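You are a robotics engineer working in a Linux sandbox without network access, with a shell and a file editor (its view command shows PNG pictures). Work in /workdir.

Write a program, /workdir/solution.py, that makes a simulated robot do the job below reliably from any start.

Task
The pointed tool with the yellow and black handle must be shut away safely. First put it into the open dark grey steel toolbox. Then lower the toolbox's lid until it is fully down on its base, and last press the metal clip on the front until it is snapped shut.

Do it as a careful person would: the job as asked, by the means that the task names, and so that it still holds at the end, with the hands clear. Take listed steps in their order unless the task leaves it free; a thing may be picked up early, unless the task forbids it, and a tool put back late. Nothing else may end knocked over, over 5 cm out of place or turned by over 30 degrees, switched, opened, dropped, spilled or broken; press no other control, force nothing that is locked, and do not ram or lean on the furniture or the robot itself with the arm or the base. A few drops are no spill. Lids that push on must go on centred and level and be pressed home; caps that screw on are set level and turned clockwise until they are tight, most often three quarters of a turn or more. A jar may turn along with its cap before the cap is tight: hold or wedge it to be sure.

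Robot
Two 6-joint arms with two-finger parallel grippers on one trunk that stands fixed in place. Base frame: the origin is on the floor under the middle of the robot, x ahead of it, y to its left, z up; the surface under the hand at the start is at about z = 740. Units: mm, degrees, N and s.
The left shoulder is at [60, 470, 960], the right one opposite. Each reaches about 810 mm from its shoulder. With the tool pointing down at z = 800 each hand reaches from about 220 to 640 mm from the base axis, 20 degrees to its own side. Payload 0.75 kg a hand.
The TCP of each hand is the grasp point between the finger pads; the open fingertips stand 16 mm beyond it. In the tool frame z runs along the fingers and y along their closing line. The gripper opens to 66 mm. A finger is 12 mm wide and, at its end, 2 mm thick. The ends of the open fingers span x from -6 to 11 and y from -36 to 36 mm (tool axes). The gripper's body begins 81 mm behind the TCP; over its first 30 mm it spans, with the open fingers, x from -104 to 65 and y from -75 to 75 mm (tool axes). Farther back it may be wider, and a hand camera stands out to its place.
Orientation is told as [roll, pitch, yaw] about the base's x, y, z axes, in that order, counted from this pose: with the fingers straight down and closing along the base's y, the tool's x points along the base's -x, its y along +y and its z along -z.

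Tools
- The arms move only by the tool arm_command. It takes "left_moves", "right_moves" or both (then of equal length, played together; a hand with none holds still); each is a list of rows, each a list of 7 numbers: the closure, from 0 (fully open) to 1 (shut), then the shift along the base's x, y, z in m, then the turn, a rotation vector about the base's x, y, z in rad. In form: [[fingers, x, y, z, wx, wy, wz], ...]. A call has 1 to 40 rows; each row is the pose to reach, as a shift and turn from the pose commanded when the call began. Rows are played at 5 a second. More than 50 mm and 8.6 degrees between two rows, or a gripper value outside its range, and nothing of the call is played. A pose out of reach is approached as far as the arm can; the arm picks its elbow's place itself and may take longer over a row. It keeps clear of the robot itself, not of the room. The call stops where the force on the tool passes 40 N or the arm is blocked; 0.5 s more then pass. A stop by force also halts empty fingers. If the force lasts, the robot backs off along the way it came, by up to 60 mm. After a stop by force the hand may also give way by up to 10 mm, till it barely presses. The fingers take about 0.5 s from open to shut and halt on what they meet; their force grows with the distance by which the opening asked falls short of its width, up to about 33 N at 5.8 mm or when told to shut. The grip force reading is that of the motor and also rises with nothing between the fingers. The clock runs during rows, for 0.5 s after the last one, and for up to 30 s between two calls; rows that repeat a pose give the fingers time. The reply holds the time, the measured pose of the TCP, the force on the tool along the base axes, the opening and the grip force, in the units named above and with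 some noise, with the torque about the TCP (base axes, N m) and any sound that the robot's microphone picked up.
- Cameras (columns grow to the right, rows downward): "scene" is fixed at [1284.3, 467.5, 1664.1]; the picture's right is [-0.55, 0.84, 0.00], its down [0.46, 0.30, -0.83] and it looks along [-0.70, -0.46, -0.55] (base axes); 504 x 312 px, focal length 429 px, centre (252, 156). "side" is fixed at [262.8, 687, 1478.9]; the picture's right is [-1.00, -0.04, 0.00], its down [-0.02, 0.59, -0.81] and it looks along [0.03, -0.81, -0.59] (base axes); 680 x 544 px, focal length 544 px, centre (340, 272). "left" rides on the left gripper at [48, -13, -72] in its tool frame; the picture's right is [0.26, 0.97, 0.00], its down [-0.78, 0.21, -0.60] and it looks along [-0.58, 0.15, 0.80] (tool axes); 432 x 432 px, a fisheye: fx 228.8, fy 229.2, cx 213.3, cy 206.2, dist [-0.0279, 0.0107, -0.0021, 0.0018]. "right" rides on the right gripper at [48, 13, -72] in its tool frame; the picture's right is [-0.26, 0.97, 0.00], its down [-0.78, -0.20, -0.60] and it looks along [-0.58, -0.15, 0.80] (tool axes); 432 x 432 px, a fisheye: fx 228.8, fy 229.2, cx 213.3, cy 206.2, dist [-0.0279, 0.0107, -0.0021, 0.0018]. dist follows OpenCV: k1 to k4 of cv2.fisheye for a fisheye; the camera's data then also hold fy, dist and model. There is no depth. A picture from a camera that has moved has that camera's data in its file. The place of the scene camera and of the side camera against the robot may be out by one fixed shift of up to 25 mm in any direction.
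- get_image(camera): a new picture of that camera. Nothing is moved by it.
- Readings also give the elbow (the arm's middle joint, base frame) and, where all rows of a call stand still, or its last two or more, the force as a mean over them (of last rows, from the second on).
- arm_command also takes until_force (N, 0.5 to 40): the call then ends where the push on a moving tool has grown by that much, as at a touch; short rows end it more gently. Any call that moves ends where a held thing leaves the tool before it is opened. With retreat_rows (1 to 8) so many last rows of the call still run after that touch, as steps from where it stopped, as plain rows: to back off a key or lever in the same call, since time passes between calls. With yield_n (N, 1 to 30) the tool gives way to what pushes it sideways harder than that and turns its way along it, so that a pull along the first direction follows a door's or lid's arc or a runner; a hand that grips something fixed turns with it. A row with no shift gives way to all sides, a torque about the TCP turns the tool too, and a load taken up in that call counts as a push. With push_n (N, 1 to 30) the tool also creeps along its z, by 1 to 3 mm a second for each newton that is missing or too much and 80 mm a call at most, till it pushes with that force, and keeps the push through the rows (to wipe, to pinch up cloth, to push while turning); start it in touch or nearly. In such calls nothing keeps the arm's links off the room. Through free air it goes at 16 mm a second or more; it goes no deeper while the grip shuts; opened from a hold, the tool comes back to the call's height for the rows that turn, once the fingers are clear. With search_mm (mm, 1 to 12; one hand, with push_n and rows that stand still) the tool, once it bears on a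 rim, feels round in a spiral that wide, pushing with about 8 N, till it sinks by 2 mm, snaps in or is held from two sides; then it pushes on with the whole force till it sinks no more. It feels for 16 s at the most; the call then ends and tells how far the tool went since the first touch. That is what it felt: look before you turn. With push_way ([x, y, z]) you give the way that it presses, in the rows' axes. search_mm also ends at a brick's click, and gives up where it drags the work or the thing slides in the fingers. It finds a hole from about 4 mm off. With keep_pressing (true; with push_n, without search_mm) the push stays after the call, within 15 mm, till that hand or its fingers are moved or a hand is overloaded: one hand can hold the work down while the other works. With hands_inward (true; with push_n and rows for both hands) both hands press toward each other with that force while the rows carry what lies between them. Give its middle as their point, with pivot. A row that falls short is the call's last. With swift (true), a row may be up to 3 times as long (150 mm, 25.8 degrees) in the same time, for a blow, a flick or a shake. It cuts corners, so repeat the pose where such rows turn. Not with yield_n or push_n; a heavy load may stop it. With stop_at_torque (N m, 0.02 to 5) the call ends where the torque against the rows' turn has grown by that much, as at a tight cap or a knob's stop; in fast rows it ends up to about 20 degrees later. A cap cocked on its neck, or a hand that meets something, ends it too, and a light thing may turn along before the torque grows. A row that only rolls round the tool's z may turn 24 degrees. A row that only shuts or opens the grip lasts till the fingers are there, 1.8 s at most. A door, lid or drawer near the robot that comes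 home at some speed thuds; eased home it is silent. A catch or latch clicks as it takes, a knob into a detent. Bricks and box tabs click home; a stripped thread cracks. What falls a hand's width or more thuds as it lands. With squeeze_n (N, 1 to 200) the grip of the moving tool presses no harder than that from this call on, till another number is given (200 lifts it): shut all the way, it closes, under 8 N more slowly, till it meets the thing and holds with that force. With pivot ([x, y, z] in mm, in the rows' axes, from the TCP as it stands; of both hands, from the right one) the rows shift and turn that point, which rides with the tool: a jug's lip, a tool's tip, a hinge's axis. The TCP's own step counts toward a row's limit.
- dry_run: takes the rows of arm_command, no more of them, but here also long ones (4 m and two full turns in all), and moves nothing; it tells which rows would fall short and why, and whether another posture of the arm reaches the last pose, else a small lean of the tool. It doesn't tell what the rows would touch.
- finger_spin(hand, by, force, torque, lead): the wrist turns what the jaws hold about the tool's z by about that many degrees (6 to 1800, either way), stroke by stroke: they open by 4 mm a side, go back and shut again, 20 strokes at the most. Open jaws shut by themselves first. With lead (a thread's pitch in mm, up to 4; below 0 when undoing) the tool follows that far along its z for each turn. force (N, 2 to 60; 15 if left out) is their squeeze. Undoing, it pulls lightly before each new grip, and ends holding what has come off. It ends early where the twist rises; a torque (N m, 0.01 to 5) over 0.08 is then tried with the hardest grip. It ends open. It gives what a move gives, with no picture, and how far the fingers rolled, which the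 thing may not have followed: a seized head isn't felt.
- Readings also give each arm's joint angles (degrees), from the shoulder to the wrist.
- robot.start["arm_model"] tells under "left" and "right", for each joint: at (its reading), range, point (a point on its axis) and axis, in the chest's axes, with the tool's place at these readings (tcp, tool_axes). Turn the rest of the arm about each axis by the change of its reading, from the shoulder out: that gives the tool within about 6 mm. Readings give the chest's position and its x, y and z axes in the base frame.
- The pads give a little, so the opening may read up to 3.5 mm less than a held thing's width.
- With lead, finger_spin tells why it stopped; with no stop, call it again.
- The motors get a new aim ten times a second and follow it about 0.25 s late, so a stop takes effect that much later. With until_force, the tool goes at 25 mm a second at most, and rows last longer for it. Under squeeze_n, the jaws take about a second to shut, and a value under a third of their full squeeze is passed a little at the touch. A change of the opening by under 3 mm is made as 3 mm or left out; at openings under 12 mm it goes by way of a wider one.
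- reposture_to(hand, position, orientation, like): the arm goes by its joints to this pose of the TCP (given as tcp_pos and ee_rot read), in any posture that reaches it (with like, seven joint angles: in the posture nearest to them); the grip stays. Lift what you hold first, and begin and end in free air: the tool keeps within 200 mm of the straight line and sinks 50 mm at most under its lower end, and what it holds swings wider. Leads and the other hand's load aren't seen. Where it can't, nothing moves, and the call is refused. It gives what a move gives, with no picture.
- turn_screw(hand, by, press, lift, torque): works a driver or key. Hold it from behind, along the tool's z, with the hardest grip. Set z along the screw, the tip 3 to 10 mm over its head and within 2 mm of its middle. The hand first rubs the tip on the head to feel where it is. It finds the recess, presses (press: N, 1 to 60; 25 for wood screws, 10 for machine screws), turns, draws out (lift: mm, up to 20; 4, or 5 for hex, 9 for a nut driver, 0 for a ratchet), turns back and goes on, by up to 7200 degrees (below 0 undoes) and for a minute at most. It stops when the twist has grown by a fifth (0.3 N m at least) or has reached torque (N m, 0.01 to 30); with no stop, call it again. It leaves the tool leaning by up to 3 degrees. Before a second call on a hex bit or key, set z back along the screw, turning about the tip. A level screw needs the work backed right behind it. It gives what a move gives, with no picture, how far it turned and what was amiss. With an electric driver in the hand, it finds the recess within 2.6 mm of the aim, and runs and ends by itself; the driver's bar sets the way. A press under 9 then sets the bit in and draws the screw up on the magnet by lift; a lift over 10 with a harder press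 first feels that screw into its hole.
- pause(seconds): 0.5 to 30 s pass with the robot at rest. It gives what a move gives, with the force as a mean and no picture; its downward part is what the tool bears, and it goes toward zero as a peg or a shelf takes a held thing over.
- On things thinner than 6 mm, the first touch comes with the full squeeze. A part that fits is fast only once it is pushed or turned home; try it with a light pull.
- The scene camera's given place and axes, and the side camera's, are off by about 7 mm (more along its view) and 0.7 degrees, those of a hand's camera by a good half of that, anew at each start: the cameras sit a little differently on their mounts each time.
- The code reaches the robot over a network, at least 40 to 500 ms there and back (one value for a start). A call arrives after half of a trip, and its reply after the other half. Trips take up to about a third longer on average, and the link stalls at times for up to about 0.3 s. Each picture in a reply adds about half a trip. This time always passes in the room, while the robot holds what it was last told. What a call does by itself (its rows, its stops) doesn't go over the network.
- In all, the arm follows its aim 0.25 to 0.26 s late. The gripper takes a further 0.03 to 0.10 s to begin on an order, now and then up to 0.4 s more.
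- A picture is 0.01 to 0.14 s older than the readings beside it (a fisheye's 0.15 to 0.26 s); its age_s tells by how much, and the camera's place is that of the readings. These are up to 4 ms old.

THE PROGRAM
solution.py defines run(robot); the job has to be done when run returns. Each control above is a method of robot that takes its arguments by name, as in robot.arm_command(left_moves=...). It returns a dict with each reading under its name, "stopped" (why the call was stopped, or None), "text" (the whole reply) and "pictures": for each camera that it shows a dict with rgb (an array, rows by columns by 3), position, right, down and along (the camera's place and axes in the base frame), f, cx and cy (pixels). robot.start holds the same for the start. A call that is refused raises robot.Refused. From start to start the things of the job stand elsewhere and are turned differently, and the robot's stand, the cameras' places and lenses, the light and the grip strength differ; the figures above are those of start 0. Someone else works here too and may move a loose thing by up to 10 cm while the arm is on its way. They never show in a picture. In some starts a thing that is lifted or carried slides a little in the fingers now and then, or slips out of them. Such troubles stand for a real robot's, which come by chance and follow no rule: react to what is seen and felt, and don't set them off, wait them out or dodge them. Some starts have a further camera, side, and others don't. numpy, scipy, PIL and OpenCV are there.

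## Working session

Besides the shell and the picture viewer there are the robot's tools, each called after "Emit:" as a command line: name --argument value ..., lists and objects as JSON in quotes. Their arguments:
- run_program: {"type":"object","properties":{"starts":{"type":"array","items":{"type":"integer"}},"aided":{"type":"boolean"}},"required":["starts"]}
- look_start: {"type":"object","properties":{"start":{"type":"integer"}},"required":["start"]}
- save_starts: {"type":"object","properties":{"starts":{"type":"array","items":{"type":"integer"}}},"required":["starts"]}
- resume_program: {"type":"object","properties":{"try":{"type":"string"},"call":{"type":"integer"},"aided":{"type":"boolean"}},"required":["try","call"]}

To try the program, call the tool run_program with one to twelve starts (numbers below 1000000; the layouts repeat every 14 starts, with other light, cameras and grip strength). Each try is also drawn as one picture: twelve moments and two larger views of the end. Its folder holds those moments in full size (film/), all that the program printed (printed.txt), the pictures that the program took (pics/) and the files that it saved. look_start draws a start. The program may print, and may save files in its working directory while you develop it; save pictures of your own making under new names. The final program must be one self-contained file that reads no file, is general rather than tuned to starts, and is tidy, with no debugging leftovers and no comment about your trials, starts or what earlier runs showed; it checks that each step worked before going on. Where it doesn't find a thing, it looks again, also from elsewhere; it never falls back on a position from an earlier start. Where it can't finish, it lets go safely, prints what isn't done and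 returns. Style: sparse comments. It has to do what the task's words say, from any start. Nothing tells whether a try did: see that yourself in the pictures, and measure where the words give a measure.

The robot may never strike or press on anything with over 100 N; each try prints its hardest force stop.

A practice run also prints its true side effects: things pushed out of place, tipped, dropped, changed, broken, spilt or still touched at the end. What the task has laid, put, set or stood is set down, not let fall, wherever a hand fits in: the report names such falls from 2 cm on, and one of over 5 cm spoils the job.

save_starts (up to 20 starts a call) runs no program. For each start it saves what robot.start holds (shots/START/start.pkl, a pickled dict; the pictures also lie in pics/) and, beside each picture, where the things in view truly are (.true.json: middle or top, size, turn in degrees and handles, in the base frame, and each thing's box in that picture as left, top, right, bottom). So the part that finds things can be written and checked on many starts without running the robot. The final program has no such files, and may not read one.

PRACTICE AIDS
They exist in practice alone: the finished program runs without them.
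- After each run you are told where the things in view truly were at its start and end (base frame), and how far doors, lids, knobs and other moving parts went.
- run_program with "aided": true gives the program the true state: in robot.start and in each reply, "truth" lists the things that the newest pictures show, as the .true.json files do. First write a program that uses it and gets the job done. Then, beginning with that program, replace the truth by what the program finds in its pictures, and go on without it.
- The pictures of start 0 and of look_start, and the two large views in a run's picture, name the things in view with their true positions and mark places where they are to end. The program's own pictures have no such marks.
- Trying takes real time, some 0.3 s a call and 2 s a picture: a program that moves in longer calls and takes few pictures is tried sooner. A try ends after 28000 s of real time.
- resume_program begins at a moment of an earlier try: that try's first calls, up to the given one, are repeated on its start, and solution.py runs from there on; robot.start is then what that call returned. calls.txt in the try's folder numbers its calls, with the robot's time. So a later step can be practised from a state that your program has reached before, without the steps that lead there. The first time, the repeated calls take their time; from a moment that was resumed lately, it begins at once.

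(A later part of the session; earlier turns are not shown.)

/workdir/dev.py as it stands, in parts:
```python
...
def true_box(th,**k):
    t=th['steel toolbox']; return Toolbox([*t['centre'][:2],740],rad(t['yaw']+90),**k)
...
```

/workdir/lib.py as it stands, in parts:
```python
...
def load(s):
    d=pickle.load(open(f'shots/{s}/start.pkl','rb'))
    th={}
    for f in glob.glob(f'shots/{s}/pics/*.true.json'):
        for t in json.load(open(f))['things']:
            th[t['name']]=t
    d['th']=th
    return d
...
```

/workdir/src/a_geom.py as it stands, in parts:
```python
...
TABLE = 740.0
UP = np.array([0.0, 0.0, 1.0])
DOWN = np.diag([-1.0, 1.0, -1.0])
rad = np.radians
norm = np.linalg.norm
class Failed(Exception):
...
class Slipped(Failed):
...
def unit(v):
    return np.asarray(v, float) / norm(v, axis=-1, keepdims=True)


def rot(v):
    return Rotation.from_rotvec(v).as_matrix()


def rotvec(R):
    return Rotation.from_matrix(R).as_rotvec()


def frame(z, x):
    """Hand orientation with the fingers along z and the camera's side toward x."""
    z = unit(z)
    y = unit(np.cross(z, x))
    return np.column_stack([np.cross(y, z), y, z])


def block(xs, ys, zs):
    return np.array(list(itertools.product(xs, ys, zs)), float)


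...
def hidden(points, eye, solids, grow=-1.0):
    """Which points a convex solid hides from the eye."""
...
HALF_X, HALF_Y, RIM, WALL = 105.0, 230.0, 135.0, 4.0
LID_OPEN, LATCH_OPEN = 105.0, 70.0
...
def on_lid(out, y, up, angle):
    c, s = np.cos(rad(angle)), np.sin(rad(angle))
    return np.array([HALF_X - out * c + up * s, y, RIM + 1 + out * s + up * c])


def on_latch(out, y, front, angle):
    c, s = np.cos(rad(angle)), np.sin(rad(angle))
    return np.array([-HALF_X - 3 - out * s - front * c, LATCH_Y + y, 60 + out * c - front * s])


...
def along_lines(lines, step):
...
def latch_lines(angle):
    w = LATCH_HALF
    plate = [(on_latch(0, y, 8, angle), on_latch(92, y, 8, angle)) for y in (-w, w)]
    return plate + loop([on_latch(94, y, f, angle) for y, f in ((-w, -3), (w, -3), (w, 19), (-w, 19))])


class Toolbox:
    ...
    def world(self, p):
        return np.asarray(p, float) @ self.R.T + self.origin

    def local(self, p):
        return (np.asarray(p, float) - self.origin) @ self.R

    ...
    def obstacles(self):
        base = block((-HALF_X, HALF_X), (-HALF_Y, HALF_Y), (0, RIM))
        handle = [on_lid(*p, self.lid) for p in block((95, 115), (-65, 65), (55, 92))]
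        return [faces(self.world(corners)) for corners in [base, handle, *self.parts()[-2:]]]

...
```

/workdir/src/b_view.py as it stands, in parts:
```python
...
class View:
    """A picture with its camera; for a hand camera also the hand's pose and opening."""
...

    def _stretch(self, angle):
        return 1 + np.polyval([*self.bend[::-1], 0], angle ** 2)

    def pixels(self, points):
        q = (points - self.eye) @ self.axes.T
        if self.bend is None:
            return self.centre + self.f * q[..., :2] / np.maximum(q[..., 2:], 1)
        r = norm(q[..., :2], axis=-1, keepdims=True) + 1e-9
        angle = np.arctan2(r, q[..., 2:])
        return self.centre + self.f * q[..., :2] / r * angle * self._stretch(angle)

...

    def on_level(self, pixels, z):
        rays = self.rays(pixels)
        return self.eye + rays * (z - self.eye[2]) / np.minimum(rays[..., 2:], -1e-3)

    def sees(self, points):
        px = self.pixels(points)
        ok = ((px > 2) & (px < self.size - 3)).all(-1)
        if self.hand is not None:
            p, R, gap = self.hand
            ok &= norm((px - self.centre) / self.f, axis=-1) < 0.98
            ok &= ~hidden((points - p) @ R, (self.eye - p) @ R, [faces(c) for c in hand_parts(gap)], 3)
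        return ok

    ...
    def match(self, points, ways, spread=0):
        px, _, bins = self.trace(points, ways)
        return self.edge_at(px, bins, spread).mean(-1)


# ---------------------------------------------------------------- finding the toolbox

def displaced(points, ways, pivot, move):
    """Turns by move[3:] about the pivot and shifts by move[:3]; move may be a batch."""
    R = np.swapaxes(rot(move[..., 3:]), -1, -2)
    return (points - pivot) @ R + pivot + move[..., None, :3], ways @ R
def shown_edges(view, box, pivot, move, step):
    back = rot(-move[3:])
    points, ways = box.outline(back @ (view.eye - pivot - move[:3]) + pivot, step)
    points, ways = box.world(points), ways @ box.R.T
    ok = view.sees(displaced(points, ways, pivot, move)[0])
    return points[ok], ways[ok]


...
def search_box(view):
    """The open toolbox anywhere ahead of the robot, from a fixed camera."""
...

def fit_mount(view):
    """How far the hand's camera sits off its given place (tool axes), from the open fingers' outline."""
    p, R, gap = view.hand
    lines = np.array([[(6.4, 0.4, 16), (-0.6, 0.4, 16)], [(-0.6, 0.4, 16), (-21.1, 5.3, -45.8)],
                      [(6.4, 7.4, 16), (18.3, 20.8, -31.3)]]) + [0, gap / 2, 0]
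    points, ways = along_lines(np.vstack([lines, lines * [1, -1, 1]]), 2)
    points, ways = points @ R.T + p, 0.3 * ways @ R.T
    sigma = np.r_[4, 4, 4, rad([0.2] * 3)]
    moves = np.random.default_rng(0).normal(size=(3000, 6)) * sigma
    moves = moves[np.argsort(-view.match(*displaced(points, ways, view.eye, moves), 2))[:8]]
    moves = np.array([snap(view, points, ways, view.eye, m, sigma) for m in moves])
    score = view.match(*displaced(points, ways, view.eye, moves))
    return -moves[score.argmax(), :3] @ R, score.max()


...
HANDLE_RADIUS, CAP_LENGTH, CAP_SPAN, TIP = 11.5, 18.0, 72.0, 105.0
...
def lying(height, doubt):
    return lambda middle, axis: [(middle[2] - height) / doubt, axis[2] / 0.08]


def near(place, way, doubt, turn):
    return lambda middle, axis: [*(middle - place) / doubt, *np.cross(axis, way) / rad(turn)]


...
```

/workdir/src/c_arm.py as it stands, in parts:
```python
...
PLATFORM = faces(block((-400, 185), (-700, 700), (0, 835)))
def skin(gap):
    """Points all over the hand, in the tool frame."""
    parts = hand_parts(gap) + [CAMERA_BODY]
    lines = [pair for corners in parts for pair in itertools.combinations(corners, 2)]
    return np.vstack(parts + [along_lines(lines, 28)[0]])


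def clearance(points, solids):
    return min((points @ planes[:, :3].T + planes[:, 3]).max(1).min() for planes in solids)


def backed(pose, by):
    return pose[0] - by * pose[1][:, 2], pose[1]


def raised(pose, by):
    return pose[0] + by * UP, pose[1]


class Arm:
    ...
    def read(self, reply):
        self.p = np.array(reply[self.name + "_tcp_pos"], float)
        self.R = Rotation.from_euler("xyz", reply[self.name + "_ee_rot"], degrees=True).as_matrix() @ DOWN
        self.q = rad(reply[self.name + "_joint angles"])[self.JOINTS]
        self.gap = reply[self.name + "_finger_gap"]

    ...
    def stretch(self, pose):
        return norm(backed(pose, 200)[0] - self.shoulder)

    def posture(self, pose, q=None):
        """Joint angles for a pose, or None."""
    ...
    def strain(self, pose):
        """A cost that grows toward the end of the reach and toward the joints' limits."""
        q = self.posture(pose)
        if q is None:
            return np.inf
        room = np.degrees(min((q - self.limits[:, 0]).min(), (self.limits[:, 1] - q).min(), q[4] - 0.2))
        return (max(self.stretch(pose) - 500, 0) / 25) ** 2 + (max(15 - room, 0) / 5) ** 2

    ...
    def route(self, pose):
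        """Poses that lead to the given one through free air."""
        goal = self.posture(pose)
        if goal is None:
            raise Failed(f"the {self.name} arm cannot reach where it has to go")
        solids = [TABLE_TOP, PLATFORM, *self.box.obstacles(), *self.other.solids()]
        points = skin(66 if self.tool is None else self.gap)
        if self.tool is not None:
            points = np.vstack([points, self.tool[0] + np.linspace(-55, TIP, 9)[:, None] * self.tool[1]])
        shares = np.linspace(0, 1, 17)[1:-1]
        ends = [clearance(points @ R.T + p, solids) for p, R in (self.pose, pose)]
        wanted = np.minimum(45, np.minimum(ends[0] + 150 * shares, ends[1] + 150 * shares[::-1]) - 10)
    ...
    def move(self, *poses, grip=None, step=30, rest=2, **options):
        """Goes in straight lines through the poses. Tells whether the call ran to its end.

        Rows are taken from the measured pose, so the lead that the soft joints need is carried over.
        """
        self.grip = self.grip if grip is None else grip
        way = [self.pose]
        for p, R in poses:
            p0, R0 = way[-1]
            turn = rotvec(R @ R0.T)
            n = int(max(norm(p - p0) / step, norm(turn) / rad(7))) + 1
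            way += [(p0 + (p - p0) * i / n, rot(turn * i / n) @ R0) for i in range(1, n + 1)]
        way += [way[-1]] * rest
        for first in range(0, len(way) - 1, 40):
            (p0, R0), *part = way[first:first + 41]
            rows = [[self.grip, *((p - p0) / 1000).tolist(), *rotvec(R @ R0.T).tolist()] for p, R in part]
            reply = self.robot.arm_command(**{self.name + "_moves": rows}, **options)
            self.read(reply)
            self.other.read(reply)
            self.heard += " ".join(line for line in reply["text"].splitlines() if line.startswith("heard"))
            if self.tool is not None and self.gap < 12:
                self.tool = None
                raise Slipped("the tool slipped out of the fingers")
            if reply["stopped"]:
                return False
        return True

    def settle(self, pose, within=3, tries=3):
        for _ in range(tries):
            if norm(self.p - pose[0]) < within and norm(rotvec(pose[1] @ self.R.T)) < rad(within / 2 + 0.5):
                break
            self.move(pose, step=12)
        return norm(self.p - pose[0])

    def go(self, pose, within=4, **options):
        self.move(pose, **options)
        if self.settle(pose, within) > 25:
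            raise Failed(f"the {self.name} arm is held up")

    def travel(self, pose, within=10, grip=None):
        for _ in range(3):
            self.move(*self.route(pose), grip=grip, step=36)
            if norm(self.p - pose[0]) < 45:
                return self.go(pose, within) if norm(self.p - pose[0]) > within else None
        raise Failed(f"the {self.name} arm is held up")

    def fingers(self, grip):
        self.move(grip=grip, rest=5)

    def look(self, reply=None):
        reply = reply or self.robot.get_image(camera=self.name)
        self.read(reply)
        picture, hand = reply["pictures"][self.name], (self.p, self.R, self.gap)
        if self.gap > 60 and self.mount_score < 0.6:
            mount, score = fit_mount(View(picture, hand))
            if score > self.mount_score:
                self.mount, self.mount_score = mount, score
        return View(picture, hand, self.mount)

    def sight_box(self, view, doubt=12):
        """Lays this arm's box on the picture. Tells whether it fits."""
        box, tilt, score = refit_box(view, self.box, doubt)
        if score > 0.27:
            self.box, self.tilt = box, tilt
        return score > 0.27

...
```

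View /workdir/v/a.png

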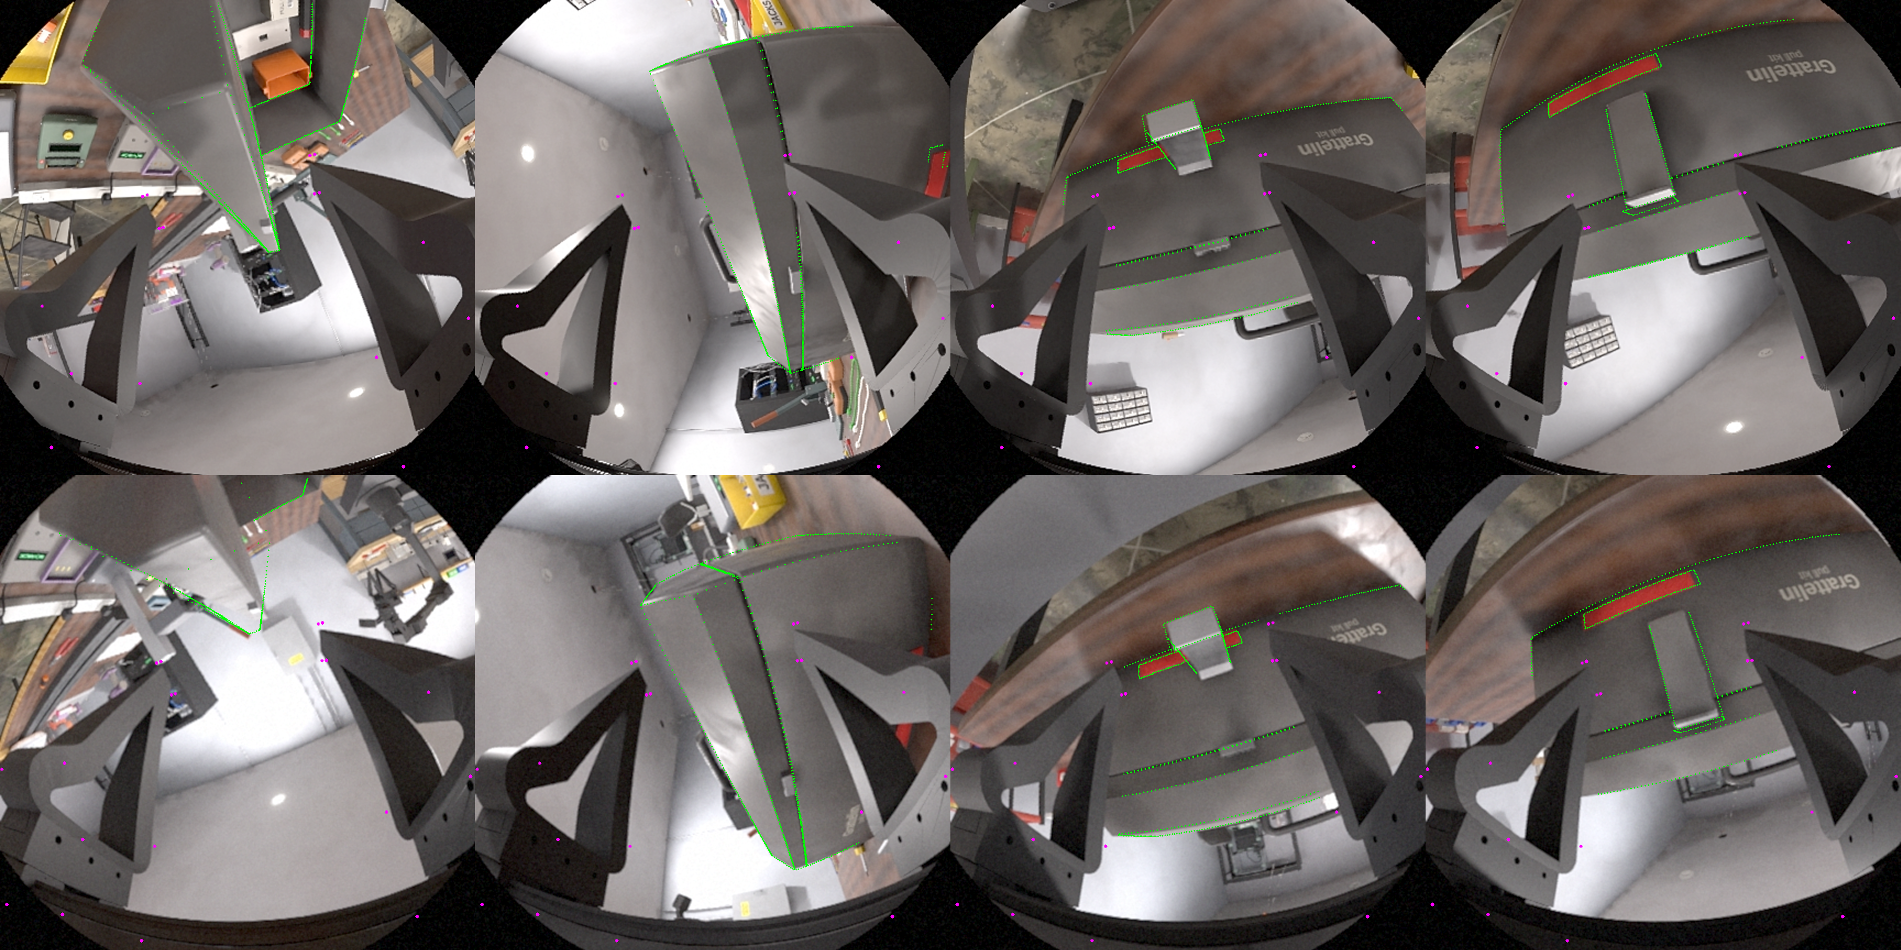

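```bash
cd /workdir && python3 - <<'EOF'
s=open('src/a_geom.py').read()
s=s.replace('''UP = np.array([0.0, 0.0, 1.0])
''','''AHEAD, LEFT, UP = np.eye(3)
''')
s=s.replace('''def block(xs, ys, zs):''','''def astride(axis, z):
    """Hand orientation with the camera's side along axis and the fingers about along z."""
    y = unit(np.cross(z, axis))
    return np.column_stack([axis, y, np.cross(axis, y)])


def block(xs, ys, zs):''')
s=s.replace("on_latch(92, y, 8, angle)","on_latch(89, y, 8, angle)").replace("on_latch(94, y, f, angle) for y, f in ((-w, -3), (w, -3), (w, 19), (-w, 19))","on_latch(91, y, f, angle) for y, f in ((-w, -2), (w, -2), (w, 18), (-w, 18))")
open('src/a_geom.py','w').write(s)
s=open('src/b_view.py').read()
s=s.replace('''    def _stretch(self, angle):''','''    def turn(self, tilt):
        """Turns the hand and its camera about the TCP."""
        p, R, gap = self.hand
        self.eye, self.axes, self.hand = p + tilt @ (self.eye - p), self.axes @ tilt.T, (p, tilt @ R, gap)

    def _stretch(self, angle):''')
i=s.index('    def on_level'); j=s.index('    def sees')
s=s[:i]+s[j:]
s=s.replace('''def fit_mount(view):''','''def latch_angle(view, box):
    def score(angle):
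        points, ways = along_lines(latch_lines(angle), 3)
        points = box.world(points)
        return view.match(points, ways @ box.R.T, 1)

    return max(np.arange(0.0, 90, 2), key=score)


def floor_room(view, box):
    """For each cell of the box's floor, the distance to the nearest thing that lies there."""
    xs, ys = np.arange(-HALF_X, HALF_X, CELL), np.arange(-HALF_Y, HALF_Y, CELL)
    cells = block(xs + CELL / 2, ys + CELL / 2, (WALL + 2,))
    shown = view.sees(box.world(cells)) & ~hidden(cells, box.local(view.eye), box.solids(), 1.5)
    px = np.clip(np.rint(view.pixels(box.world(cells))), 0, view.size - 1).astype(int)
    tone = np.log(cv2.GaussianBlur(view.rgb.astype(np.float32), (0, 0), 1.0)[px[:, 1], px[:, 0]] + 20)
    tone -= np.median(tone[shown], axis=0) if shown.any() else 0
    taken = shown & ((tone.mean(1) > 0.45) | (np.ptp(tone, axis=1) > 0.25))
    room = cv2.distanceTransform(np.uint8(~taken).reshape(len(xs), -1), cv2.DIST_L2, 5) * CELL
    return np.where(shown.reshape(room.shape), room, np.minimum(room, 16))


def fit_mount(view):''')
s=s.replace('''# ---------------------------------------------------------------- finding the toolbox
''','''# ---------------------------------------------------------------- finding the toolbox

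CELL = 5.0

''')
open('src/b_view.py','w').write(s)
s=open('src/c_arm.py').read()
i=s.index('    def sight_box')
s=s[:i]+'''    def sight_box(self, doubt=12, lids=None, reply=None):
        """Looks, and lays this arm's box on the picture. Gives the view, set right, and whether the box fits."""
        view = self.look(reply)
        guesses = [Toolbox(self.box.origin, self.box.yaw, lid, self.box.latch) for lid in lids or [self.box.lid]]
        box, tilt, score = max((refit_box(view, guess, doubt) for guess in guesses), key=lambda fit: fit[2])
        fits = score > 0.27
        self.box, self.tilt = (box, tilt) if fits else (self.box, np.eye(3))
        self.other.box.lid = self.box.lid
        view.turn(self.tilt)
        return view, fits

    def aim(self, p, R):
        """The pose to ask for, so that the hand stands as given in the box frame."""
        return self.box.world(p), self.tilt.T @ self.box.R @ R

    def pointing_at(self, target, sides, back):
        """The easiest pose with the fingers aimed at a point from above, leaning as the reach needs."""
        outward = unit((target - self.shoulder) * [1, 1, 0])
        options = []
        for lean, side in itertools.product(range(0, 61, 10), sides):
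            R = rot(np.cross(outward, UP) * rad(lean)) @ frame(-UP, side)
            options.append(((lean / 15) ** 2, backed((target, R), back)))
        return self.easiest(options)[1]

    def easiest(self, options):
        """Of (cost, pose, ...) options the one whose cost and strain are least, with that sum."""
        best = np.inf, None
        for cost, pose, *more in sorted(options, key=lambda option: option[0]):
            if cost >= best[0]:
                break
            cost += self.strain(pose)
            if cost < best[0]:
                best = cost, pose, *more
        return best

    def check_hold(self):
        """Measures how the tool lies in the fingers."""
        view = self.look()
        middle, axis = self.tool
        seen = find_tool(view, near(self.p + self.R @ middle, self.R @ axis, 20, 15))
        if seen is not None:
            self.tool = (seen[0] - self.p) @ self.R, seen[1] @ self.R * np.sign(seen[1] @ self.R @ axis)

    def grasp(self, middle, axis):
        self.fingers(1.0)
        if 16 < self.gap < 27:
            self.tool = (middle - self.p) @ self.R * [1, 0, 1], axis @ self.R
        return self.tool is not None

    def release(self, grip):
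        self.tool = None
        self.fingers(grip)
'''
s=s.replace('''        goal = self.posture(pose)
        if goal is None:''','''        goal = None if pose is None else self.posture(pose)
        if goal is None:''')
open('src/c_arm.py','w').write(s)
EOF
cat > src/d_job.py <<'EOF'


# ---------------------------------------------------------------- the job

MEETING = np.array([390.0, 90.0, 985.0])
LID_GRIP = -195.0


def over(value, limit, scale):
    return (np.maximum(value - limit, 0) / scale) ** 2


def lid_pose(angle, lean, out=194, up=24):
    """Open fingers around the lid's front edge, in the box frame."""
    lean = rad(np.interp(angle, [20, 45, LID_OPEN], [0, 5, lean]))
    dip = rad(angle + np.interp(angle, [0, 45], [10, 0]))
    z = np.array([np.cos(lean) * np.cos(dip), np.sin(lean), -np.cos(lean) * np.sin(dip)])
    return on_lid(out, LID_GRIP, up, angle), frame(z, -LEFT)


def rim_pose(depth, height):
    """The lower fingertip so far behind the box's front and so high over its rim, in the box frame."""
    R = lid_pose(0, 0)[1]
    tip = np.array([depth - HALF_X, LID_GRIP, RIM + height])
    return tip - 16 * R[:, 2] + 33 * R[:, 1] * np.sign(R[2, 1]), R


def latch_pose(angle, swing, out=78, front=14):
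    """The fingertips on the clip's outer face, in the box frame."""
    dip = rad(np.interp(angle, [0, 70], [45, 68]))
    R = rot(UP * rad(swing)) @ frame([np.cos(dip), 0, -np.sin(dip)], -AHEAD)
    return on_latch(out, 0, front, angle) - 16 * R[:, 2], R


class Job:
    def __init__(self, robot):
        self.robot = robot
        self.arms = self.left, self.right = Arm(robot, "left"), Arm(robot, "right")
        self.left.other, self.right.other = self.right, self.left
        self.fixed = [name for name in robot.start["pictures"] if name not in ("left", "right")]
        self.room = None
        self.picked_at = None

    def fixed_view(self, name):
        return View(self.robot.get_image(camera=name)["pictures"][name])

    @staticmethod
    def rest_pose(arm):
        return np.array([310.0, 400.0 * arm.side, 1060.0]), DOWN

    def park(self, arm):
        arm.travel(self.rest_pose(arm), within=40, grip=0.0)

    # ---- the box

    def find_box(self):
        views = [View(self.robot.start["pictures"][name]) for name in self.fixed]
        for shift in (100, 100, None):
            score, box = max((search_box(view) for view in views), key=lambda found: found[0])
            if score > 0.25:
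                break
            if shift is None:
                raise Failed("the open toolbox is nowhere to be seen")
            for arm in self.arms:
                arm.move((arm.p + shift * arm.side * LEFT, arm.R))
            views = [self.fixed_view(name) for name in self.fixed] + [arm.look() for arm in self.arms]
        for arm in self.arms:
            arm.box = Toolbox([*box.origin[:2], TABLE], box.yaw)
        for arm in self.arms:
            arm.sight_box(20, reply=self.robot.start if shift == 100 and arm.heard == "" and False else None)

    def face_box(self, arm, pose_of, lids=None, **options):
        """Goes to a pose near the box and measures the box from there, from farther back if need be."""
        for back in (0, 50, 110):
            arm.travel(backed(pose_of(), back), **options)
            view, fits = arm.sight_box(12 + back / 5, lids)
            if fits:
                return view
        raise Failed("the toolbox does not show where it should")

    def look_inside(self):
        arm = self.right
        return self.face_box(arm, lambda: arm.pointing_at(arm.box.world([10, -120, 0]), [-arm.box.R[:, 1]], 280))

    # ---- the tool

    def viewpoints(self):
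        for name in self.fixed:
            yield self.fixed_view(name)
        for arm, x, y in ((self.left, 400, 230), (self.left, 330, 60), (self.left, 480, 420), (self.right, 340, -400)):
            pose = arm.pointing_at(np.array([x, y, TABLE]), [-AHEAD], 300)
            if pose is not None:
                arm.travel(pose, within=40, grip=0.0)
                yield arm.look()

    @staticmethod
    def plan_grasp(arm, middle, axis):
        axis = unit(axis * [1, 1, 0])
        solids = [PLATFORM, *arm.box.obstacles()]
        points = skin(52)
        body = points[points[:, 2] < -40]
        options = []
        for side, roll, pitch in itertools.product((1, -1), (0, -8, 8, -16, 16, -25, 25), range(-40, 41, 10)):
            R = rot(axis * rad(roll)) @ astride(side * axis, -UP) @ rot(LEFT * rad(pitch))
            p = middle + 19 * side * axis - 7 * R[:, 2]
            room = min(clearance(points @ R.T + p, solids), (body @ R[2]).min() + 19)
            turn = norm(rotvec(R @ arm.R.T))
            if room > 0:
                cost = (roll / 7) ** 2 + (pitch / 14) ** 2 + over(30, room, 6) + 0.6 * turn
                options.append((cost, (p, arm.tilt.T @ R)))
        return arm.easiest(options)

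    def pick(self, middle, axis):
        """Closes in on the tool, looking at each height, and lifts it. Tells whether a hand holds it."""
        arm = min(self.arms, key=lambda a: self.plan_grasp(a, middle, axis)[0] + 2 * (a is self.left))
        if norm(arm.other.p - middle) < 300:
            self.park(arm.other)
        stand_off = 130
        for _ in range(9):
            pose = self.plan_grasp(arm, middle, axis)[1]
            if pose is None:
                break
            if stand_off == 130:
                arm.travel(backed(pose, stand_off), grip=0.0)
                view = arm.sight_box()[0]
            else:
                arm.go(backed(pose, stand_off), within=3, grip=0.2, step=20 if stand_off else 10)
                view = arm.look()
                view.turn(arm.tilt)
            seen = find_tool(view, lying(TABLE + 12, 14))
            if seen is None and stand_off == 130:
                break
            moved = np.inf if seen is None else norm(seen[0] - middle) + 100 * norm(np.cross(seen[1], axis))
            middle, axis = (middle, axis) if seen is None else seen[:2]
            if moved > 45:
                if stand_off < 130:
                    arm.move(backed(arm.pose, 90 - stand_off))
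                stand_off = 130
            elif stand_off:
                stand_off = 45 if stand_off == 130 else 0
            elif (np.abs((middle - arm.p) @ view.hand[1] - [-19, 0, 7]) < [9, 8, 4]).all():
                if arm.grasp(middle, arm.tilt.T @ axis):
                    self.picked_at = arm, arm.pose
                    arm.move(backed(arm.pose, 40), raised(backed(arm.pose, 40), 50), step=20)
                    arm.check_hold()
                    return True
                arm.release(0.2)
                arm.move(backed(arm.pose, 90))
                stand_off = 130
        if stand_off < 130:
            arm.move(backed(arm.pose, 90))
        return False

    def hand_over(self):
        giver, taker = self.left, self.right
        middle, axis = giver.tool
        free_end = axis * np.sign(middle @ axis)
        giver.travel((MEETING, astride(AHEAD, -LEFT) @ astride(free_end, UP).T))
        giver.check_hold()
        middle, axis = giver.p + giver.R @ giver.tool[0], giver.R @ giver.tool[1]
        held = (giver.p - middle) @ axis
        offset = held - np.copysign(40, held)
        for stand_off in (120, 50, 0, 0, 0):
            R = astride(axis * np.sign(axis[0]), -giver.R[:, 2])
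            pose = backed((middle + offset * axis, R), stand_off + 5)
            if stand_off == 120:
                taker.travel(pose, grip=0.0)
            else:
                taker.go(pose, within=3, step=20 if stand_off else 10)
            seen = find_tool(taker.look(), near(middle, axis, 10 + stand_off / 6, 8))
            if giver.gap < 12:
                giver.tool = None
                raise Slipped("the tool slipped out of the fingers")
            if seen is not None:
                middle, axis = seen[0], seen[1] * np.sign(seen[1] @ axis)
            elif stand_off:
                taker.move(backed(taker.pose, 60))
                return False
            if not stand_off and norm((middle + offset * axis - taker.p) @ taker.R - [0, 0, 5]) < 6:
                break
        if not taker.grasp(middle, axis):
            taker.release(0.0)
            taker.move(backed(taker.pose, 100))
            return False
        giver.release(0.0)
        giver.move(backed(giver.pose, 100), step=20)
        taker.check_hold()
        return True

    def plan_place(self):
        """Where and how the right hand can lay the tool on the box's floor, in the box frame."""
        arm = self.right
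        middle, axis = arm.tool
        tool = middle + np.linspace(-45, TIP, 16)[:, None] * axis
        hand = skin(38)
        shifts = block(np.arange(-60, 81, 5), np.arange(-180, 181, 10), (0,))
        limits = np.array(self.room.shape) - 1

        def floor(points):
            cells = np.clip(((points[..., :2] + [HALF_X, HALF_Y]) / CELL).astype(int), 0, limits)
            return self.room[cells[..., 0], cells[..., 1]]

        def walls(points):
            return ([HALF_X - WALL, HALF_Y - WALL] - np.abs(points[..., :2])).min(-1)

        options = []
        for side, yaw, roll in itertools.product((1, -1), (0, -12, 12, -25, 25), range(-24, 25, 6)):
            way = rot(UP * rad(yaw)) @ LEFT * side
            R = rot(way * rad(roll)) @ astride(way, -UP) @ astride(axis, UP).T
            places = shifts + UP * (WALL + 12 - (R @ middle)[2])
            parts = hand @ R.T
            height = parts[:, 2] + places[0, 2]
            laid, low, inside = (places[:, None] + v for v in (tool @ R.T, parts[height < 55], parts[height < RIM + 15]))
            to_lid = HALF_X - places[:, 0] - (parts[:, 0] - 0.25 * np.maximum(height - RIM, 0)).max()
            room = np.minimum.reduce([walls(inside).min(1), walls(laid).min(1) - 10, to_lid])
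            cost = (over(22, room, 5) + over(24, floor(laid).min(1), 5) + over(12, floor(low).min(1), 5)
                    + (roll / 18) ** 2 + (yaw / 25) ** 2)
            options += [(cost[i], arm.aim(places[i], R), places[i], R) for i in np.argsort(cost)[:12]]
        _, pose, *place = arm.easiest(options)
        if pose is None:
            raise Failed("the hand finds no room in the toolbox")
        return place

    def put_down(self):
        arm = self.right
        place = self.plan_place()
        self.face_box(arm, lambda: raised(arm.aim(*place), RIM + 30))
        arm.check_hold()
        place = self.plan_place()
        if norm(rotvec(arm.aim(*place)[1] @ arm.R.T)) > 0.5:
            self.face_box(arm, lambda: raised(arm.aim(*place), RIM + 30))
        arm.go(raised(arm.aim(*place), RIM + 15))
        arm.go(raised(arm.aim(*place), 70), step=15)
        arm.sight_box(6)
        arm.go(raised(arm.aim(*place), 25), step=12)
        pose = raised(arm.aim(*place), -3)
        arm.move(pose, step=6)
        arm.settle(pose, within=5, tries=1)
        arm.release(0.45)
        arm.move(raised(arm.pose, 30), step=10, rest=0)
        arm.move(raised(arm.aim(*place), RIM + 50), step=20)

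    def tool_is_in(self, view):
        box = self.right.box
        seen = find_tool(view, lying(box.origin[2] + 22, 18))
        if seen is None:
            return False
        ends = box.local([seen[0] - 40 * seen[1], seen[0] + 40 * seen[1]])
        return (np.abs(ends) < [HALF_X, HALF_Y, RIM - 40]).all()

    def fetch(self):
        for view in self.viewpoints():
            seen = find_tool(view, lying(TABLE + 12, 14))
            if seen is not None and self.pick(*seen[:2]):
                return
        raise Failed("the tool could not be found and picked up")

    def stow_tool(self):
        for attempt in range(5):
            view = self.look_inside()
            if self.tool_is_in(view):
                return
            if attempt == 4:
                break
            self.room = floor_room(view, self.right.box)
            try:
                self.fetch()
                if self.left.tool is not None and not any(self.hand_over() for _ in range(3)):
                    raise Failed("the tool could not be passed from hand to hand")
                self.put_down()
            except Slipped:
                for arm in self.arms:
                    arm.release(0.3)
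                    arm.move(raised(backed(arm.pose, 0), max(980 - arm.p[2], 20)))
            self.park(self.left)
        raise Failed("the tool does not show in the toolbox")

    # ---- the lid

    def lower_lid(self):
        arm = self.right
        lean = next((a for a in range(25, 65, 5) if arm.stretch(arm.aim(*lid_pose(LID_OPEN, a, 245))) < 545), 65)

        def ready():
            return arm.aim(*lid_pose(arm.box.lid, lean, 250, 17))

        self.face_box(arm, lambda: (ready()[0] + arm.box.R @ [0, -90, 10], ready()[1]), grip=0.0)
        arm.go(ready(), within=3, step=20)
        arm.sight_box(6)
        arm.go(ready(), within=3, step=10)
        arm.go(arm.aim(*lid_pose(arm.box.lid, lean)), within=6, step=10)
        for start, end in ((arm.box.lid, 60), (60, 30), (30, 12)):
            poses = [arm.aim(*lid_pose(a, lean)) for a in np.linspace(start, end, int((start - end) / 2.5) + 2)[1:]]
            if not arm.move(*poses):
                arm.go(poses[-1], within=10, step=10)
        arm.sight_box(lids=[5, 8, 11, 14])
        arm.go(arm.aim(*rim_pose(28, 16)), within=4, step=4)
        arm.move(*(arm.aim(*rim_pose(*at)) for at in ((28, -2), (0, -6), (-10, -6), (-30, -3))), step=3)
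        arm.move(backed(raised(arm.pose, 25), 20))
        arm.sight_box(lids=[0, 4, 10, 30, 60, LID_OPEN])

    # ---- the clip

    def hold_lid(self, arm):
        def pose():
            spot = arm.box.world(on_lid(100, 150 * arm.side, 55, 0))
            return arm.pointing_at(spot, [-AHEAD], 16)

        self.face_box(arm, lambda: raised(pose(), 90), grip=0.0)
        arm.go(raised(pose(), 15), within=6, grip=1.0, step=15)
        arm.move(rest=3, push_n=15, push_way=[0, 0, -1], keep_pressing=True)

    def snap_clip(self):
        def effort(option):
            arm, swing = option
            return max(arm.strain(arm.aim(*latch_pose(a, swing))) for a in (0, 80)) + (swing / 15) ** 2

        arm, swing = min(itertools.product(self.arms, (0, -15, 15)), key=effort)
        self.hold_lid(arm.other)

        def below():
            return arm.aim(*latch_pose(85, swing, 112, 14))

        view = self.face_box(arm, lambda: backed(below(), 90), grip=0.0)
        print("latch", arm.name, swing, latch_angle(view, arm.box))
        arm.go(below(), within=4, grip=0.85, step=15)
        arm.heard = ""
        for start, end in ((82, 40), (40, 12), (12, 0)):
            arm.move(*(arm.aim(*latch_pose(a, swing)) for a in np.linspace(start, end, (start - end) // 4 + 2)), step=10)
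        for _ in range(12):
            if "click" in arm.heard or not arm.move((arm.p + 4 * arm.box.R[:, 0], arm.R), step=3):
                break
        arm.move(backed(arm.aim(*latch_pose(0, swing, 78, 60)), 50), step=15)
        arm.fingers(0.0)
        view = arm.sight_box()[0]
        print("latch", arm.heard, latch_angle(view, arm.box))
        for a in self.arms:
            a.box.latch = 0
        arm.other.move(raised(arm.other.pose, 90), step=20)


def run(robot):
    job = Job(robot)
    job.find_box()
    job.stow_tool()
    job.lower_lid()
    job.snap_clip()
EOF
cat > dbg.py <<'EOF'


# ---- development shim
import time as _time
np.set_printoptions(suppress=True, linewidth=200, precision=1)
_LOG = open('log.txt', 'w')
def log(*a):
    print(*a, file=_LOG, flush=True)
_T = {}
class _Spy:
    def __init__(s, r): s.r = r; s.start = r.start; s.Refused = r.Refused; s.n = 0; s.t = 0
    def __getattr__(s, k):
        f = getattr(s.r, k)
        def g(**kw):
            r = f(**kw); s.n += 1; s.t = r.get('time_s', s.t)
            tr = r.get('truth') or []
            for t in (tr if isinstance(tr, list) else tr['things']): _T[t['name']] = t
            if r['stopped']: log('   STOP', s.n, r['stopped'][:130])
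            for l in r['text'].splitlines():
                if l.startswith('heard'): log('   HEARD', s.n, l)
            return r
        return g
def _wrap(cls, name, after):
    f = getattr(cls, name)
    def g(*a, **k):
        r = f(*a, **k); after(r, *a, **k); return r
    setattr(cls, name, g)
def _mv(r, s, *poses, **k):
    e = (s.p - poses[-1][0]) if poses else np.zeros(3)
    log(f' {s.robot.n} {s.name[0]} t{s.robot.t:.0f} p{s.p.round()} err{(e @ s.box.R).round()} gap{s.gap:.0f} F{(s.F @ s.box.R).round()} st{s.stretch(s.pose):.0f} q{np.degrees(s.q).round()}')
def _rd(r, s, reply): s.F = np.array(reply[s.name + '_contact_force'])
_wrap(Arm, 'read', _rd); _wrap(Arm, 'move', _mv)
_refit = refit_box
_S = []
def refit_box(view, box, doubt):
    r = _refit(view, box, doubt); _S.append((box.lid, round(r[2], 2))); return r
def _sb(r, s, *a, **k):
    log(f'  BOX {s.robot.n} {s.name} {s.box.origin.round()} yaw {np.degrees(s.box.yaw):.1f} tilt {np.degrees(rotvec(s.tilt))} {_S} mount {s.mount} {s.mount_score:.2f}'); _S.clear()
    v = r[0]; im = (255 * (cv2.resize(v.rgb, None, fx=2, fy=2) / 255.) ** .7).astype(np.uint8)
    P = shown_edges(v, s.box, s.p, np.zeros(6), 5)[0]
    for u in (v.pixels(P) + .5) * 2 - .5: cv2.circle(im, (int(round(u[0])), int(round(u[1]))), 1, (0, 255, 0), -1)
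    cv2.putText(im, f'{s.robot.n} {s.name}', (5, 30), 0, 1, (0, 255, 0), 2)
    cv2.imwrite(f'fit_{s.robot.n:03d}_{s.name}.jpg', im[:, :, ::-1])
    import pickle; pickle.dump((v.rgb, v.eye, v.axes, v.f, v.centre, v.bend, v.hand, s.box.origin, s.box.yaw, s.box.lid, s.box.latch), open(f'fit_{s.robot.n:03d}_{s.name}.pkl', 'wb'))
_wrap(Arm, 'sight_box', _sb)
_ft = find_tool
def find_tool(view, prior):
    r = _ft(view, prior)
    log('  TOOL', None if r is None else (r[0].round(), (100 * r[1]).round(), round(r[2], 1), '' if view.hand is None else (r[0] - view.hand[0]) @ view.hand[1]))
    return r
for _n in ('pick', 'hand_over', 'put_down', 'stow_tool', 'lower_lid', 'hold_lid', 'snap_clip', 'tool_is_in'):
    _wrap(Job, _n, lambda r, *a, _n=_n, **k: log('==', _n, r))
def _pp(r, s):
    log('  PLACE', r[0], 'z', r[1][:, 2] * 100, 'x', r[1][:, 0] * 100, 'tool', s.right.tool)
    cv2.imwrite('room.png', cv2.resize(np.clip(s.room * 8, 0, 255).astype(np.uint8), None, fx=6, fy=6, interpolation=0))
_wrap(Job, 'plan_place', _pp)
_run = run
def run(robot):
    t = _time.process_time()
    try: _run(_Spy(robot))
    except Exception:
        import traceback; log(traceback.format_exc()); print(traceback.format_exc()[-300:])
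    log('cpu', _time.process_time() - t)
EOF
cat > mk.sh <<'EOF'
cat src/*.py > solution.py; [ "$1" = dbg ] && cat dbg.py >> solution.py; python3 -c "import ast;ast.parse(open('solution.py').read())"; wc -l solution.py
EOF
cat > fake.py <<'EOF'
# kinematic dry test: perfect arms, pictures are not rendered
from dev import *
s=int(sys.argv[1]); d=load(s)
class R: start=d; Refused=Exception
job=Job(R); box=true_box(d['th'])
for a in job.arms: a.box=true_box(d['th'])
def tp(a,pose,tag):
    t=time.time()
    try: w=a.route(pose)
    except Failed as e: print('  ',tag,'FAILED',e); w=None
    a.q=a.posture(pose); a.p,a.R=pose
    print(f'  {tag} {a.name[0]} p{a.p.round()} z{(100*a.R[:,2]@box.R).round()} st{a.stretch(pose):.0f} q{np.degrees(a.q).round()} {time.time()-t:.1f}s')
L,Rr=job.arms
tp(Rr,Rr.pointing_at(box.world([10,-120,0]),[-box.R[:,1]],280),'survey')
t=d['th']['punch-down tool']; y=rad(t['yaw']); ax=np.array([np.cos(y),np.sin(y),0]); m=np.array(t['centre'])-30*ax
c,pose=job.plan_grasp(L,m,ax); print('  grasp cost',c,job.plan_grasp(Rr,m,ax)[0]); tp(L,backed(pose,130),'hover')
L.tool=((m-pose[0])@pose[1],ax@pose[1]); L.gap=21; tp(L,backed(pose,90),'lift')
fe=L.tool[1]*np.sign(L.tool[0]@L.tool[1]); tp(L,(MEETING,astride(AHEAD,-LEFT)@astride(fe,UP).T),'meet')
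m,ax=L.p+L.R@L.tool[0],L.R@L.tool[1]; h=(L.p-m)@ax; R_=astride(ax*np.sign(ax[0]),-L.R[:,2]); pose=backed((m+(h-np.copysign(40,h))*ax,R_),5)
tp(Rr,backed(pose,120),'take'); Rr.p=pose[0]; Rr.q=Rr.posture(pose); Rr.tool=((m-pose[0])@R_,ax@R_); Rr.gap=21; L.tool=None; L.gap=66; L.p=backed(L.pose,100)[0]; L.q=L.posture(L.pose)
taken=np.zeros((42,92),bool)
for x0,x1,y0,y1 in ((-42,8,-115,-35),(-44,-28,-182,-132),(-85,-63,-150,40),(-43,71,-15,55),(-40,60,74,200)): taken[int((x0+105)/5):int((x1+105)/5)+1,int((y0+230)/5):int((y1+230)/5)+1]=1
job.room=cv2.distanceTransform(np.uint8(~taken),cv2.DIST_L2,5)*5; t=time.time(); pl=job.plan_place(); print('  place',pl[0],100*pl[1][:,0],round(time.time()-t,1))
tp(Rr,raised(Rr.aim(*pl),165),'over'); Rr.tool=None; Rr.gap=66; tp(L,job.rest_pose(L),'park')
lean = next((a for a in range(25, 65, 5) if Rr.stretch(Rr.aim(*lid_pose(LID_OPEN, a, 245))) < 545), 65); r=Rr.aim(*lid_pose(105,lean,250,17)); tp(Rr,(r[0]+box.R@[0,-90,10],r[1]),f'lid{lean}')
print('  arc strain',[round(Rr.strain(Rr.aim(*lid_pose(a,lean))),1) for a in (105,90,75,60,45,30,12)],Rr.strain(Rr.aim(*rim_pose(-30,-3))))
for a in job.arms: a.box.lid=0
pose=backed(raised(Rr.aim(*rim_pose(-30,-3)),25),20); Rr.p,Rr.R=pose; Rr.q=Rr.posture(pose)
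eff=lambda o:max(o[0].strain(o[0].aim(*latch_pose(a,o[1]))) for a in (0,80))+(o[1]/15)**2
arm,sw=min(itertools.product(job.arms,(0,-15,15)),key=eff); o=arm.other
tp(o,raised(o.pointing_at(box.world(on_lid(100,150*o.side,55,0)),[-AHEAD],16),90),'hold'); o.p=o.p-90*UP; o.q=o.posture(o.pose); print('  hold st',o.stretch(o.pose))
b=arm.aim(*latch_pose(85,sw,112,14)); tp(arm,backed(b,90),f'latch{sw}'); print('  latch st',[round(arm.stretch(arm.aim(*latch_pose(a,sw)))) for a in (80,40,0)],'platform',clearance(skin(10)@b[1].T+b[0],[PLATFORM]))
EOF
sed -i 's/            arm.sight_box(20, reply=.*/            arm.sight_box(20)/' src/d_job.py
for s in 0 3 4 10 12 13; do echo $s; python3 fake.py $s; done
```

```text
0
  survey r p[ 422. -244. 1020.] z[   0.    0. -100.] st500 q[ 32.  13.  80.  -0.  86. -23.] 0.0s
  grasp cost 0.5121099267758614 inf
  hover l p[405. 182. 889.] z[   0.    0. -100.] st468 q[40. 24. 90.  0. 66. -9.] 0.0s
  lift l p[405. 182. 849.] z[   0.    0. -100.] st458 q[40. 27. 93. -0. 60. -9.] 0.0s
  meet l p[390.  90. 985.] z[ 57. -82.   0.] st377 q[ 29.  24. 114. 112.  71. -52.] 0.0s
  take r p[430. -42. 985.] z[-57.  82.   0.] st435 q[ 32.  32.  99. 112.  67. 134.] 0.2s
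  place [ 40.  -70.   20.6] [20.8 97.8 -0. ] 3.9
   over FAILED the right arm cannot reach where it has to go
3
  survey r p[ 397. -206. 1020.] z[   0.    0. -100.] st501 q[ 38.  14.  80.  -0.  87. -15.] 0.0s
  grasp cost 1.4093026348130597 inf
  hover l p[417. 211. 888.] z[  9. -11. -99.] st442 q[33. 20. 98.  8. 58. 33.] 0.0s
  lift l p[417. 205. 848.] z[  9. -11. -99.] st436 q[ 34.  24. 100.   8.  52.  33.] 0.0s
  meet l p[390.  90. 985.] z[ 60. -80.   0.] st377 q[ 29.  24. 114. 112.  71. -52.] 0.1s
  take r p[430. -42. 985.] z[-60.  80.   0.] st435 q[ 32.  32. 100. 112.  67. 134.] 0.3s
  place [  30.  -110.    20.8] [  -0. -100.    0.] 3.9
  over r p[ 419. -210.  926.] z[ 31.   0. -95.] st457 q[ 44.  18.  93. -19.  67.  -2.] 0.2s
  park l p[ 310.  400. 1060.] z[   0.    0. -100.] st397 q[ 16. -19. 109.   0.  89.  16.] 0.0s
  lid25 r p[ 438. -444. 1123.] z[-23.  42. -88.] st502 q[-11.   3.  79.  29.  98. -56.] 0.2s
  arc strain [0.0, 0.0, 0.0, 0.0, 0.0, 0.0, 0.0] 0.0
  hold r p[ 375. -227. 1037.] z[   0.    0. -100.] st485 q[38.  7. 85.  0. 88. 38.] 0.0s
  hold st 439.5023994498426
  latch0 l p[213.   0. 894.] z[ 37.  -0. -93.] st451 q[ 78.  22.  95. -19.  48.  51.] 0.0s
  latch st [490, 482, 488] platform 3.2038611132817323
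4
  survey r p[ 411. -251. 1016.] z[ 14.  11. -98.] st456 q[ 32.   4.  94.   0.  72. -51.] 0.0s
  grasp cost 4.603328037672669 inf
  hover l p[405. 244. 886.] z[ 12. -19. -98.] st395 q[ 30.  12. 110.  10.  48.  -3.] 0.0s
  lift l p[409. 235. 847.] z[ 12. -19. -98.] st392 q[ 30.  18. 111.  11.  42.  -3.] 0.0s
  meet l p[390.  90. 985.] z[ 29. -96.   0.] st348 q[ 32.  21. 121. 125.  66. -59.] 0.1s
  take r p[430. -42. 985.] z[-12.  99.   0.] st435 q[ 32.  32. 100. 112.  67. 134.] 0.1s
  place [ 30.  -70.   20.8] [  0. 100.  -0.] 3.8
  over r p[ 478. -178.  926.] z[ 31.   0. -95.] st491 q[ 40.  25.  83. -15.  60. 143.] 0.0s
  park l p[ 310.  400. 1060.] z[   0.    0. -100.] st397 q[ 16. -19. 109.   0.  89.  16.] 0.0s
   lid65 FAILED the right arm cannot reach where it has to go
10
  survey r p[ 434. -174. 1016.] z[  5.  17. -98.] st509 q[ 38.  17.  77.   0.  77. -17.] 0.0s
  grasp cost 1.99498669073553 inf
  hover l p[459. 278. 887.] z[ 17.   4. -98.] st427 q[ 26.  17. 102.  -1.  51.   6.] 0.0s
  lift l p[466. 275. 848.] z[ 17.   4. -98.] st424 q[ 26.  22. 102.  -1.  45.   6.] 0.0s
  meet l p[390.  90. 985.] z[ 71. -71.   0.] st348 q[ 32.  20. 121. 125.  66. -59.] 0.1s
  take r p[430. -42. 985.] z[-57.  82.   0.] st435 q[ 32.  32.  99. 112.  67. 134.] 0.2s
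  place [ 30.  -70.   20.8] [-20.8  97.8   0. ] 3.8
  over r p[ 517. -115.  926.] z[ 30.   6. -95.] st574 q[ 43.  44.  49. -17.  80. 158.] 0.1s
  park l p[ 310.  400. 1060.] z[   0.    0. -100.] st397 q[ 16. -19. 109.   0.  89.  16.] 0.0s
  lid50 r p[ 522. -380. 1123.] z[-17.  77. -62.] st497 q[ -8.   9.  81.  51.  78. -61.] 0.2s
  arc strain [0.0, 0.0, 0.0, 0.0, 0.0, 0.0, 0.0] 0.0
  hold r p[ 449. -167. 1037.] z[  5.  17. -98.] st534 q[38. 20. 68.  0. 82. 38.] 0.0s
  hold st 493.54275680504844
  latch0 l p[282.  55. 894.] z[ 37.  -0. -93.] st422 q[ 67.  17. 103. -17.  42.  42.] 0.0s
  latch st [465, 456, 463] platform 28.95924242025808
12
  survey r p[ 430. -267. 1016.] z[  8.  16. -98.] st462 q[ 29.   6.  92.  -0.  72. -26.] 0.0s
  grasp cost 0.23296239888229034 inf
  hover l p[457. 164. 889.] z[   0.    0. -100.] st518 q[38. 33. 74.  0. 73. 60.] 0.0s
  lift l p[457. 164. 849.] z[   0.    0. -100.] st509 q[38. 36. 78.  0. 67. 60.] 0.0s
  meet l p[390.  90. 985.] z[ 57. -82.   0.] st377 q[ 29.  24. 115. 112.  71. -52.] 0.0s
  take r p[430. -42. 985.] z[-57.  82.   0.] st435 q[ 32.  32.  99. 112.  67. 134.] 0.0s
  place [ 30.  -60.   20.8] [-20.8  97.8   0. ] 3.7
  over r p[ 523. -206.  926.] z[ 30.   6. -95.] st522 q[ 35.  31.  72. -17.  68. 153.] 0.0s
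  park l p[ 310.  400. 1060.] z[   0.    0. -100.] st397 q[ 16. -19. 109.   0.  89.  16.] 0.0s
  lid50 r p[ 522. -480. 1123.] z[-17.  77. -62.] st517 q[-21.  14.  74.  52.  90. -68.] 0.2s
  arc strain [np.float64(0.0), 0.0, 0.0, 0.0, 0.0, 0.0, 0.0] 0.0
   hold FAILED the left arm cannot reach where it has to go
13
  survey r p[ 418. -219. 1020.] z[   0.    0. -100.] st509 q[ 35.  15.  77.  -0.  87. -37.] 0.0s
  grasp cost 5.437842028323625 inf
  hover l p[405. 301. 871.] z[ 28. -41. -87.] st336 q[ 13.   9. 124.  43.  40. -93.] 0.0s
  lift l p[411. 282. 836.] z[ 28. -41. -87.] st339 q[ 16.  15. 123.  48.  34. -97.] 0.0s
  meet l p[390.  90. 985.] z[ 74. -67.   0.] st310 q[ 42.  16. 130. 158.  57. -78.] 0.1s
  take r p[430. -41. 985.] z[-31.  95.  -0.] st436 q[ 32.  32.  99. 112.  67. 134.] 0.2s
  place [ 25.  -70.   20.9] [ -0. 100.  -0.] 3.7
  over r p[ 448. -176.  926.] z[ 21.   0. -98.] st491 q[ 41.  24.  83. -11.  67. 153.] 0.1s
  park l p[ 310.  400. 1060.] z[   0.    0. -100.] st396 q[ 16. -19. 110.  -0.  89.  16.] 0.0s
  lid60 r p[ 535. -431. 1123.] z[-13.  87. -48.] st533 q[-17.  21.  68.  61.  96. -76.] 0.2s
  arc strain [np.float64(0.1), 0.0, 0.0, 0.0, 0.0, 0.0, 0.0] 0.0
  hold l p[ 491.   45. 1035.] z[ 45. -22. -87.] st563 q[45. 31. 55.  0. 64. 45.] 0.0s
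  hold st 529.7075993283052
  latch0 r p[178. -84. 894.] z[ 37.   0. -93.] st428 q[ 84.  18. 101. -23.  67. 112.] 0.0s
  latch st [405, 411, 410] platform -1.8916344895972088AttributeError: 'NoneType' object has no attribute 'degrees'

The above exception was the direct cause of the following exception:

Traceback (most recent call last):
  File "/workdir/fake.py", line 24, in <module>
    tp(Rr,raised(Rr.aim(*pl),165),'over'); Rr.tool=None; Rr.gap=66; tp(L,job.rest_pose(L),'park')
    ~~^^^^^^^^^^^^^^^^^^^^^^^^^^^^^^^^^^^
  File "/workdir/fake.py", line 12, in tp
    print(f'  {tag} {a.name[0]} p{a.p.round()} z{(100*a.R[:,2]@box.R).round()} st{a.stretch(pose):.0f} q{np.degrees(a.q).round()} {time.time()-t:.1f}s')
                                                                                                         ~~~~~~~~~~^^^^^
TypeError: loop of ufunc does not support argument 0 of type NoneType which has no callable degrees method
AttributeError: 'NoneType' object has no attribute 'degrees'

The above exception was the direct cause of the following exception:

Traceback (most recent call last):
  File "/workdir/fake.py", line 25, in <module>
    lean = next((a for a in range(25, 65, 5) if Rr.stretch(Rr.aim(*lid_pose(LID_OPEN, a, 245))) < 545), 65); r=Rr.aim(*lid_pose(105,lean,250,17)); tp(Rr,(r[0]+box.R@[0,-90,10],r[1]),f'lid{lean}')
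                                                                                                                                                   ~~^^^^^^^^^^^^^^^^^^^^^^^^^^^^^^^^^^^^^^^^^^^^^^
  File "/workdir/fake.py", line 12, in tp
    print(f'  {tag} {a.name[0]} p{a.p.round()} z{(100*a.R[:,2]@box.R).round()} st{a.stretch(pose):.0f} q{np.degrees(a.q).round()} {time.time()-t:.1f}s')
                                                                                                         ~~~~~~~~~~^^^^^
TypeError: loop of ufunc does not support argument 0 of type NoneType which has no callable degrees method
AttributeError: 'NoneType' object has no attribute 'degrees'

The above exception was the direct cause of the following exception:

Traceback (most recent call last):
  File "/workdir/fake.py", line 31, in <module>
    tp(o,raised(o.pointing_at(box.world(on_lid(100,150*o.side,55,0)),[-AHEAD],16),90),'hold'); o.p=o.p-90*UP; o.q=o.posture(o.pose); print('  hold st',o.stretch(o.pose))
    ~~^^^^^^^^^^^^^^^^^^^^^^^^^^^^^^^^^^^^^^^^^^^^^^^^^^^^^^^^^^^^^^^^^^^^^^^^^^^^^^^^^^^^^^^
  File "/workdir/fake.py", line 12, in tp
    print(f'  {tag} {a.name[0]} p{a.p.round()} z{(100*a.R[:,2]@box.R).round()} st{a.stretch(pose):.0f} q{np.degrees(a.q).round()} {time.time()-t:.1f}s')
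                                                                                                         ~~~~~~~~~~^^^^^
TypeError: loop of ufunc does not support argument 0 of type NoneType which has no callable degrees method
```

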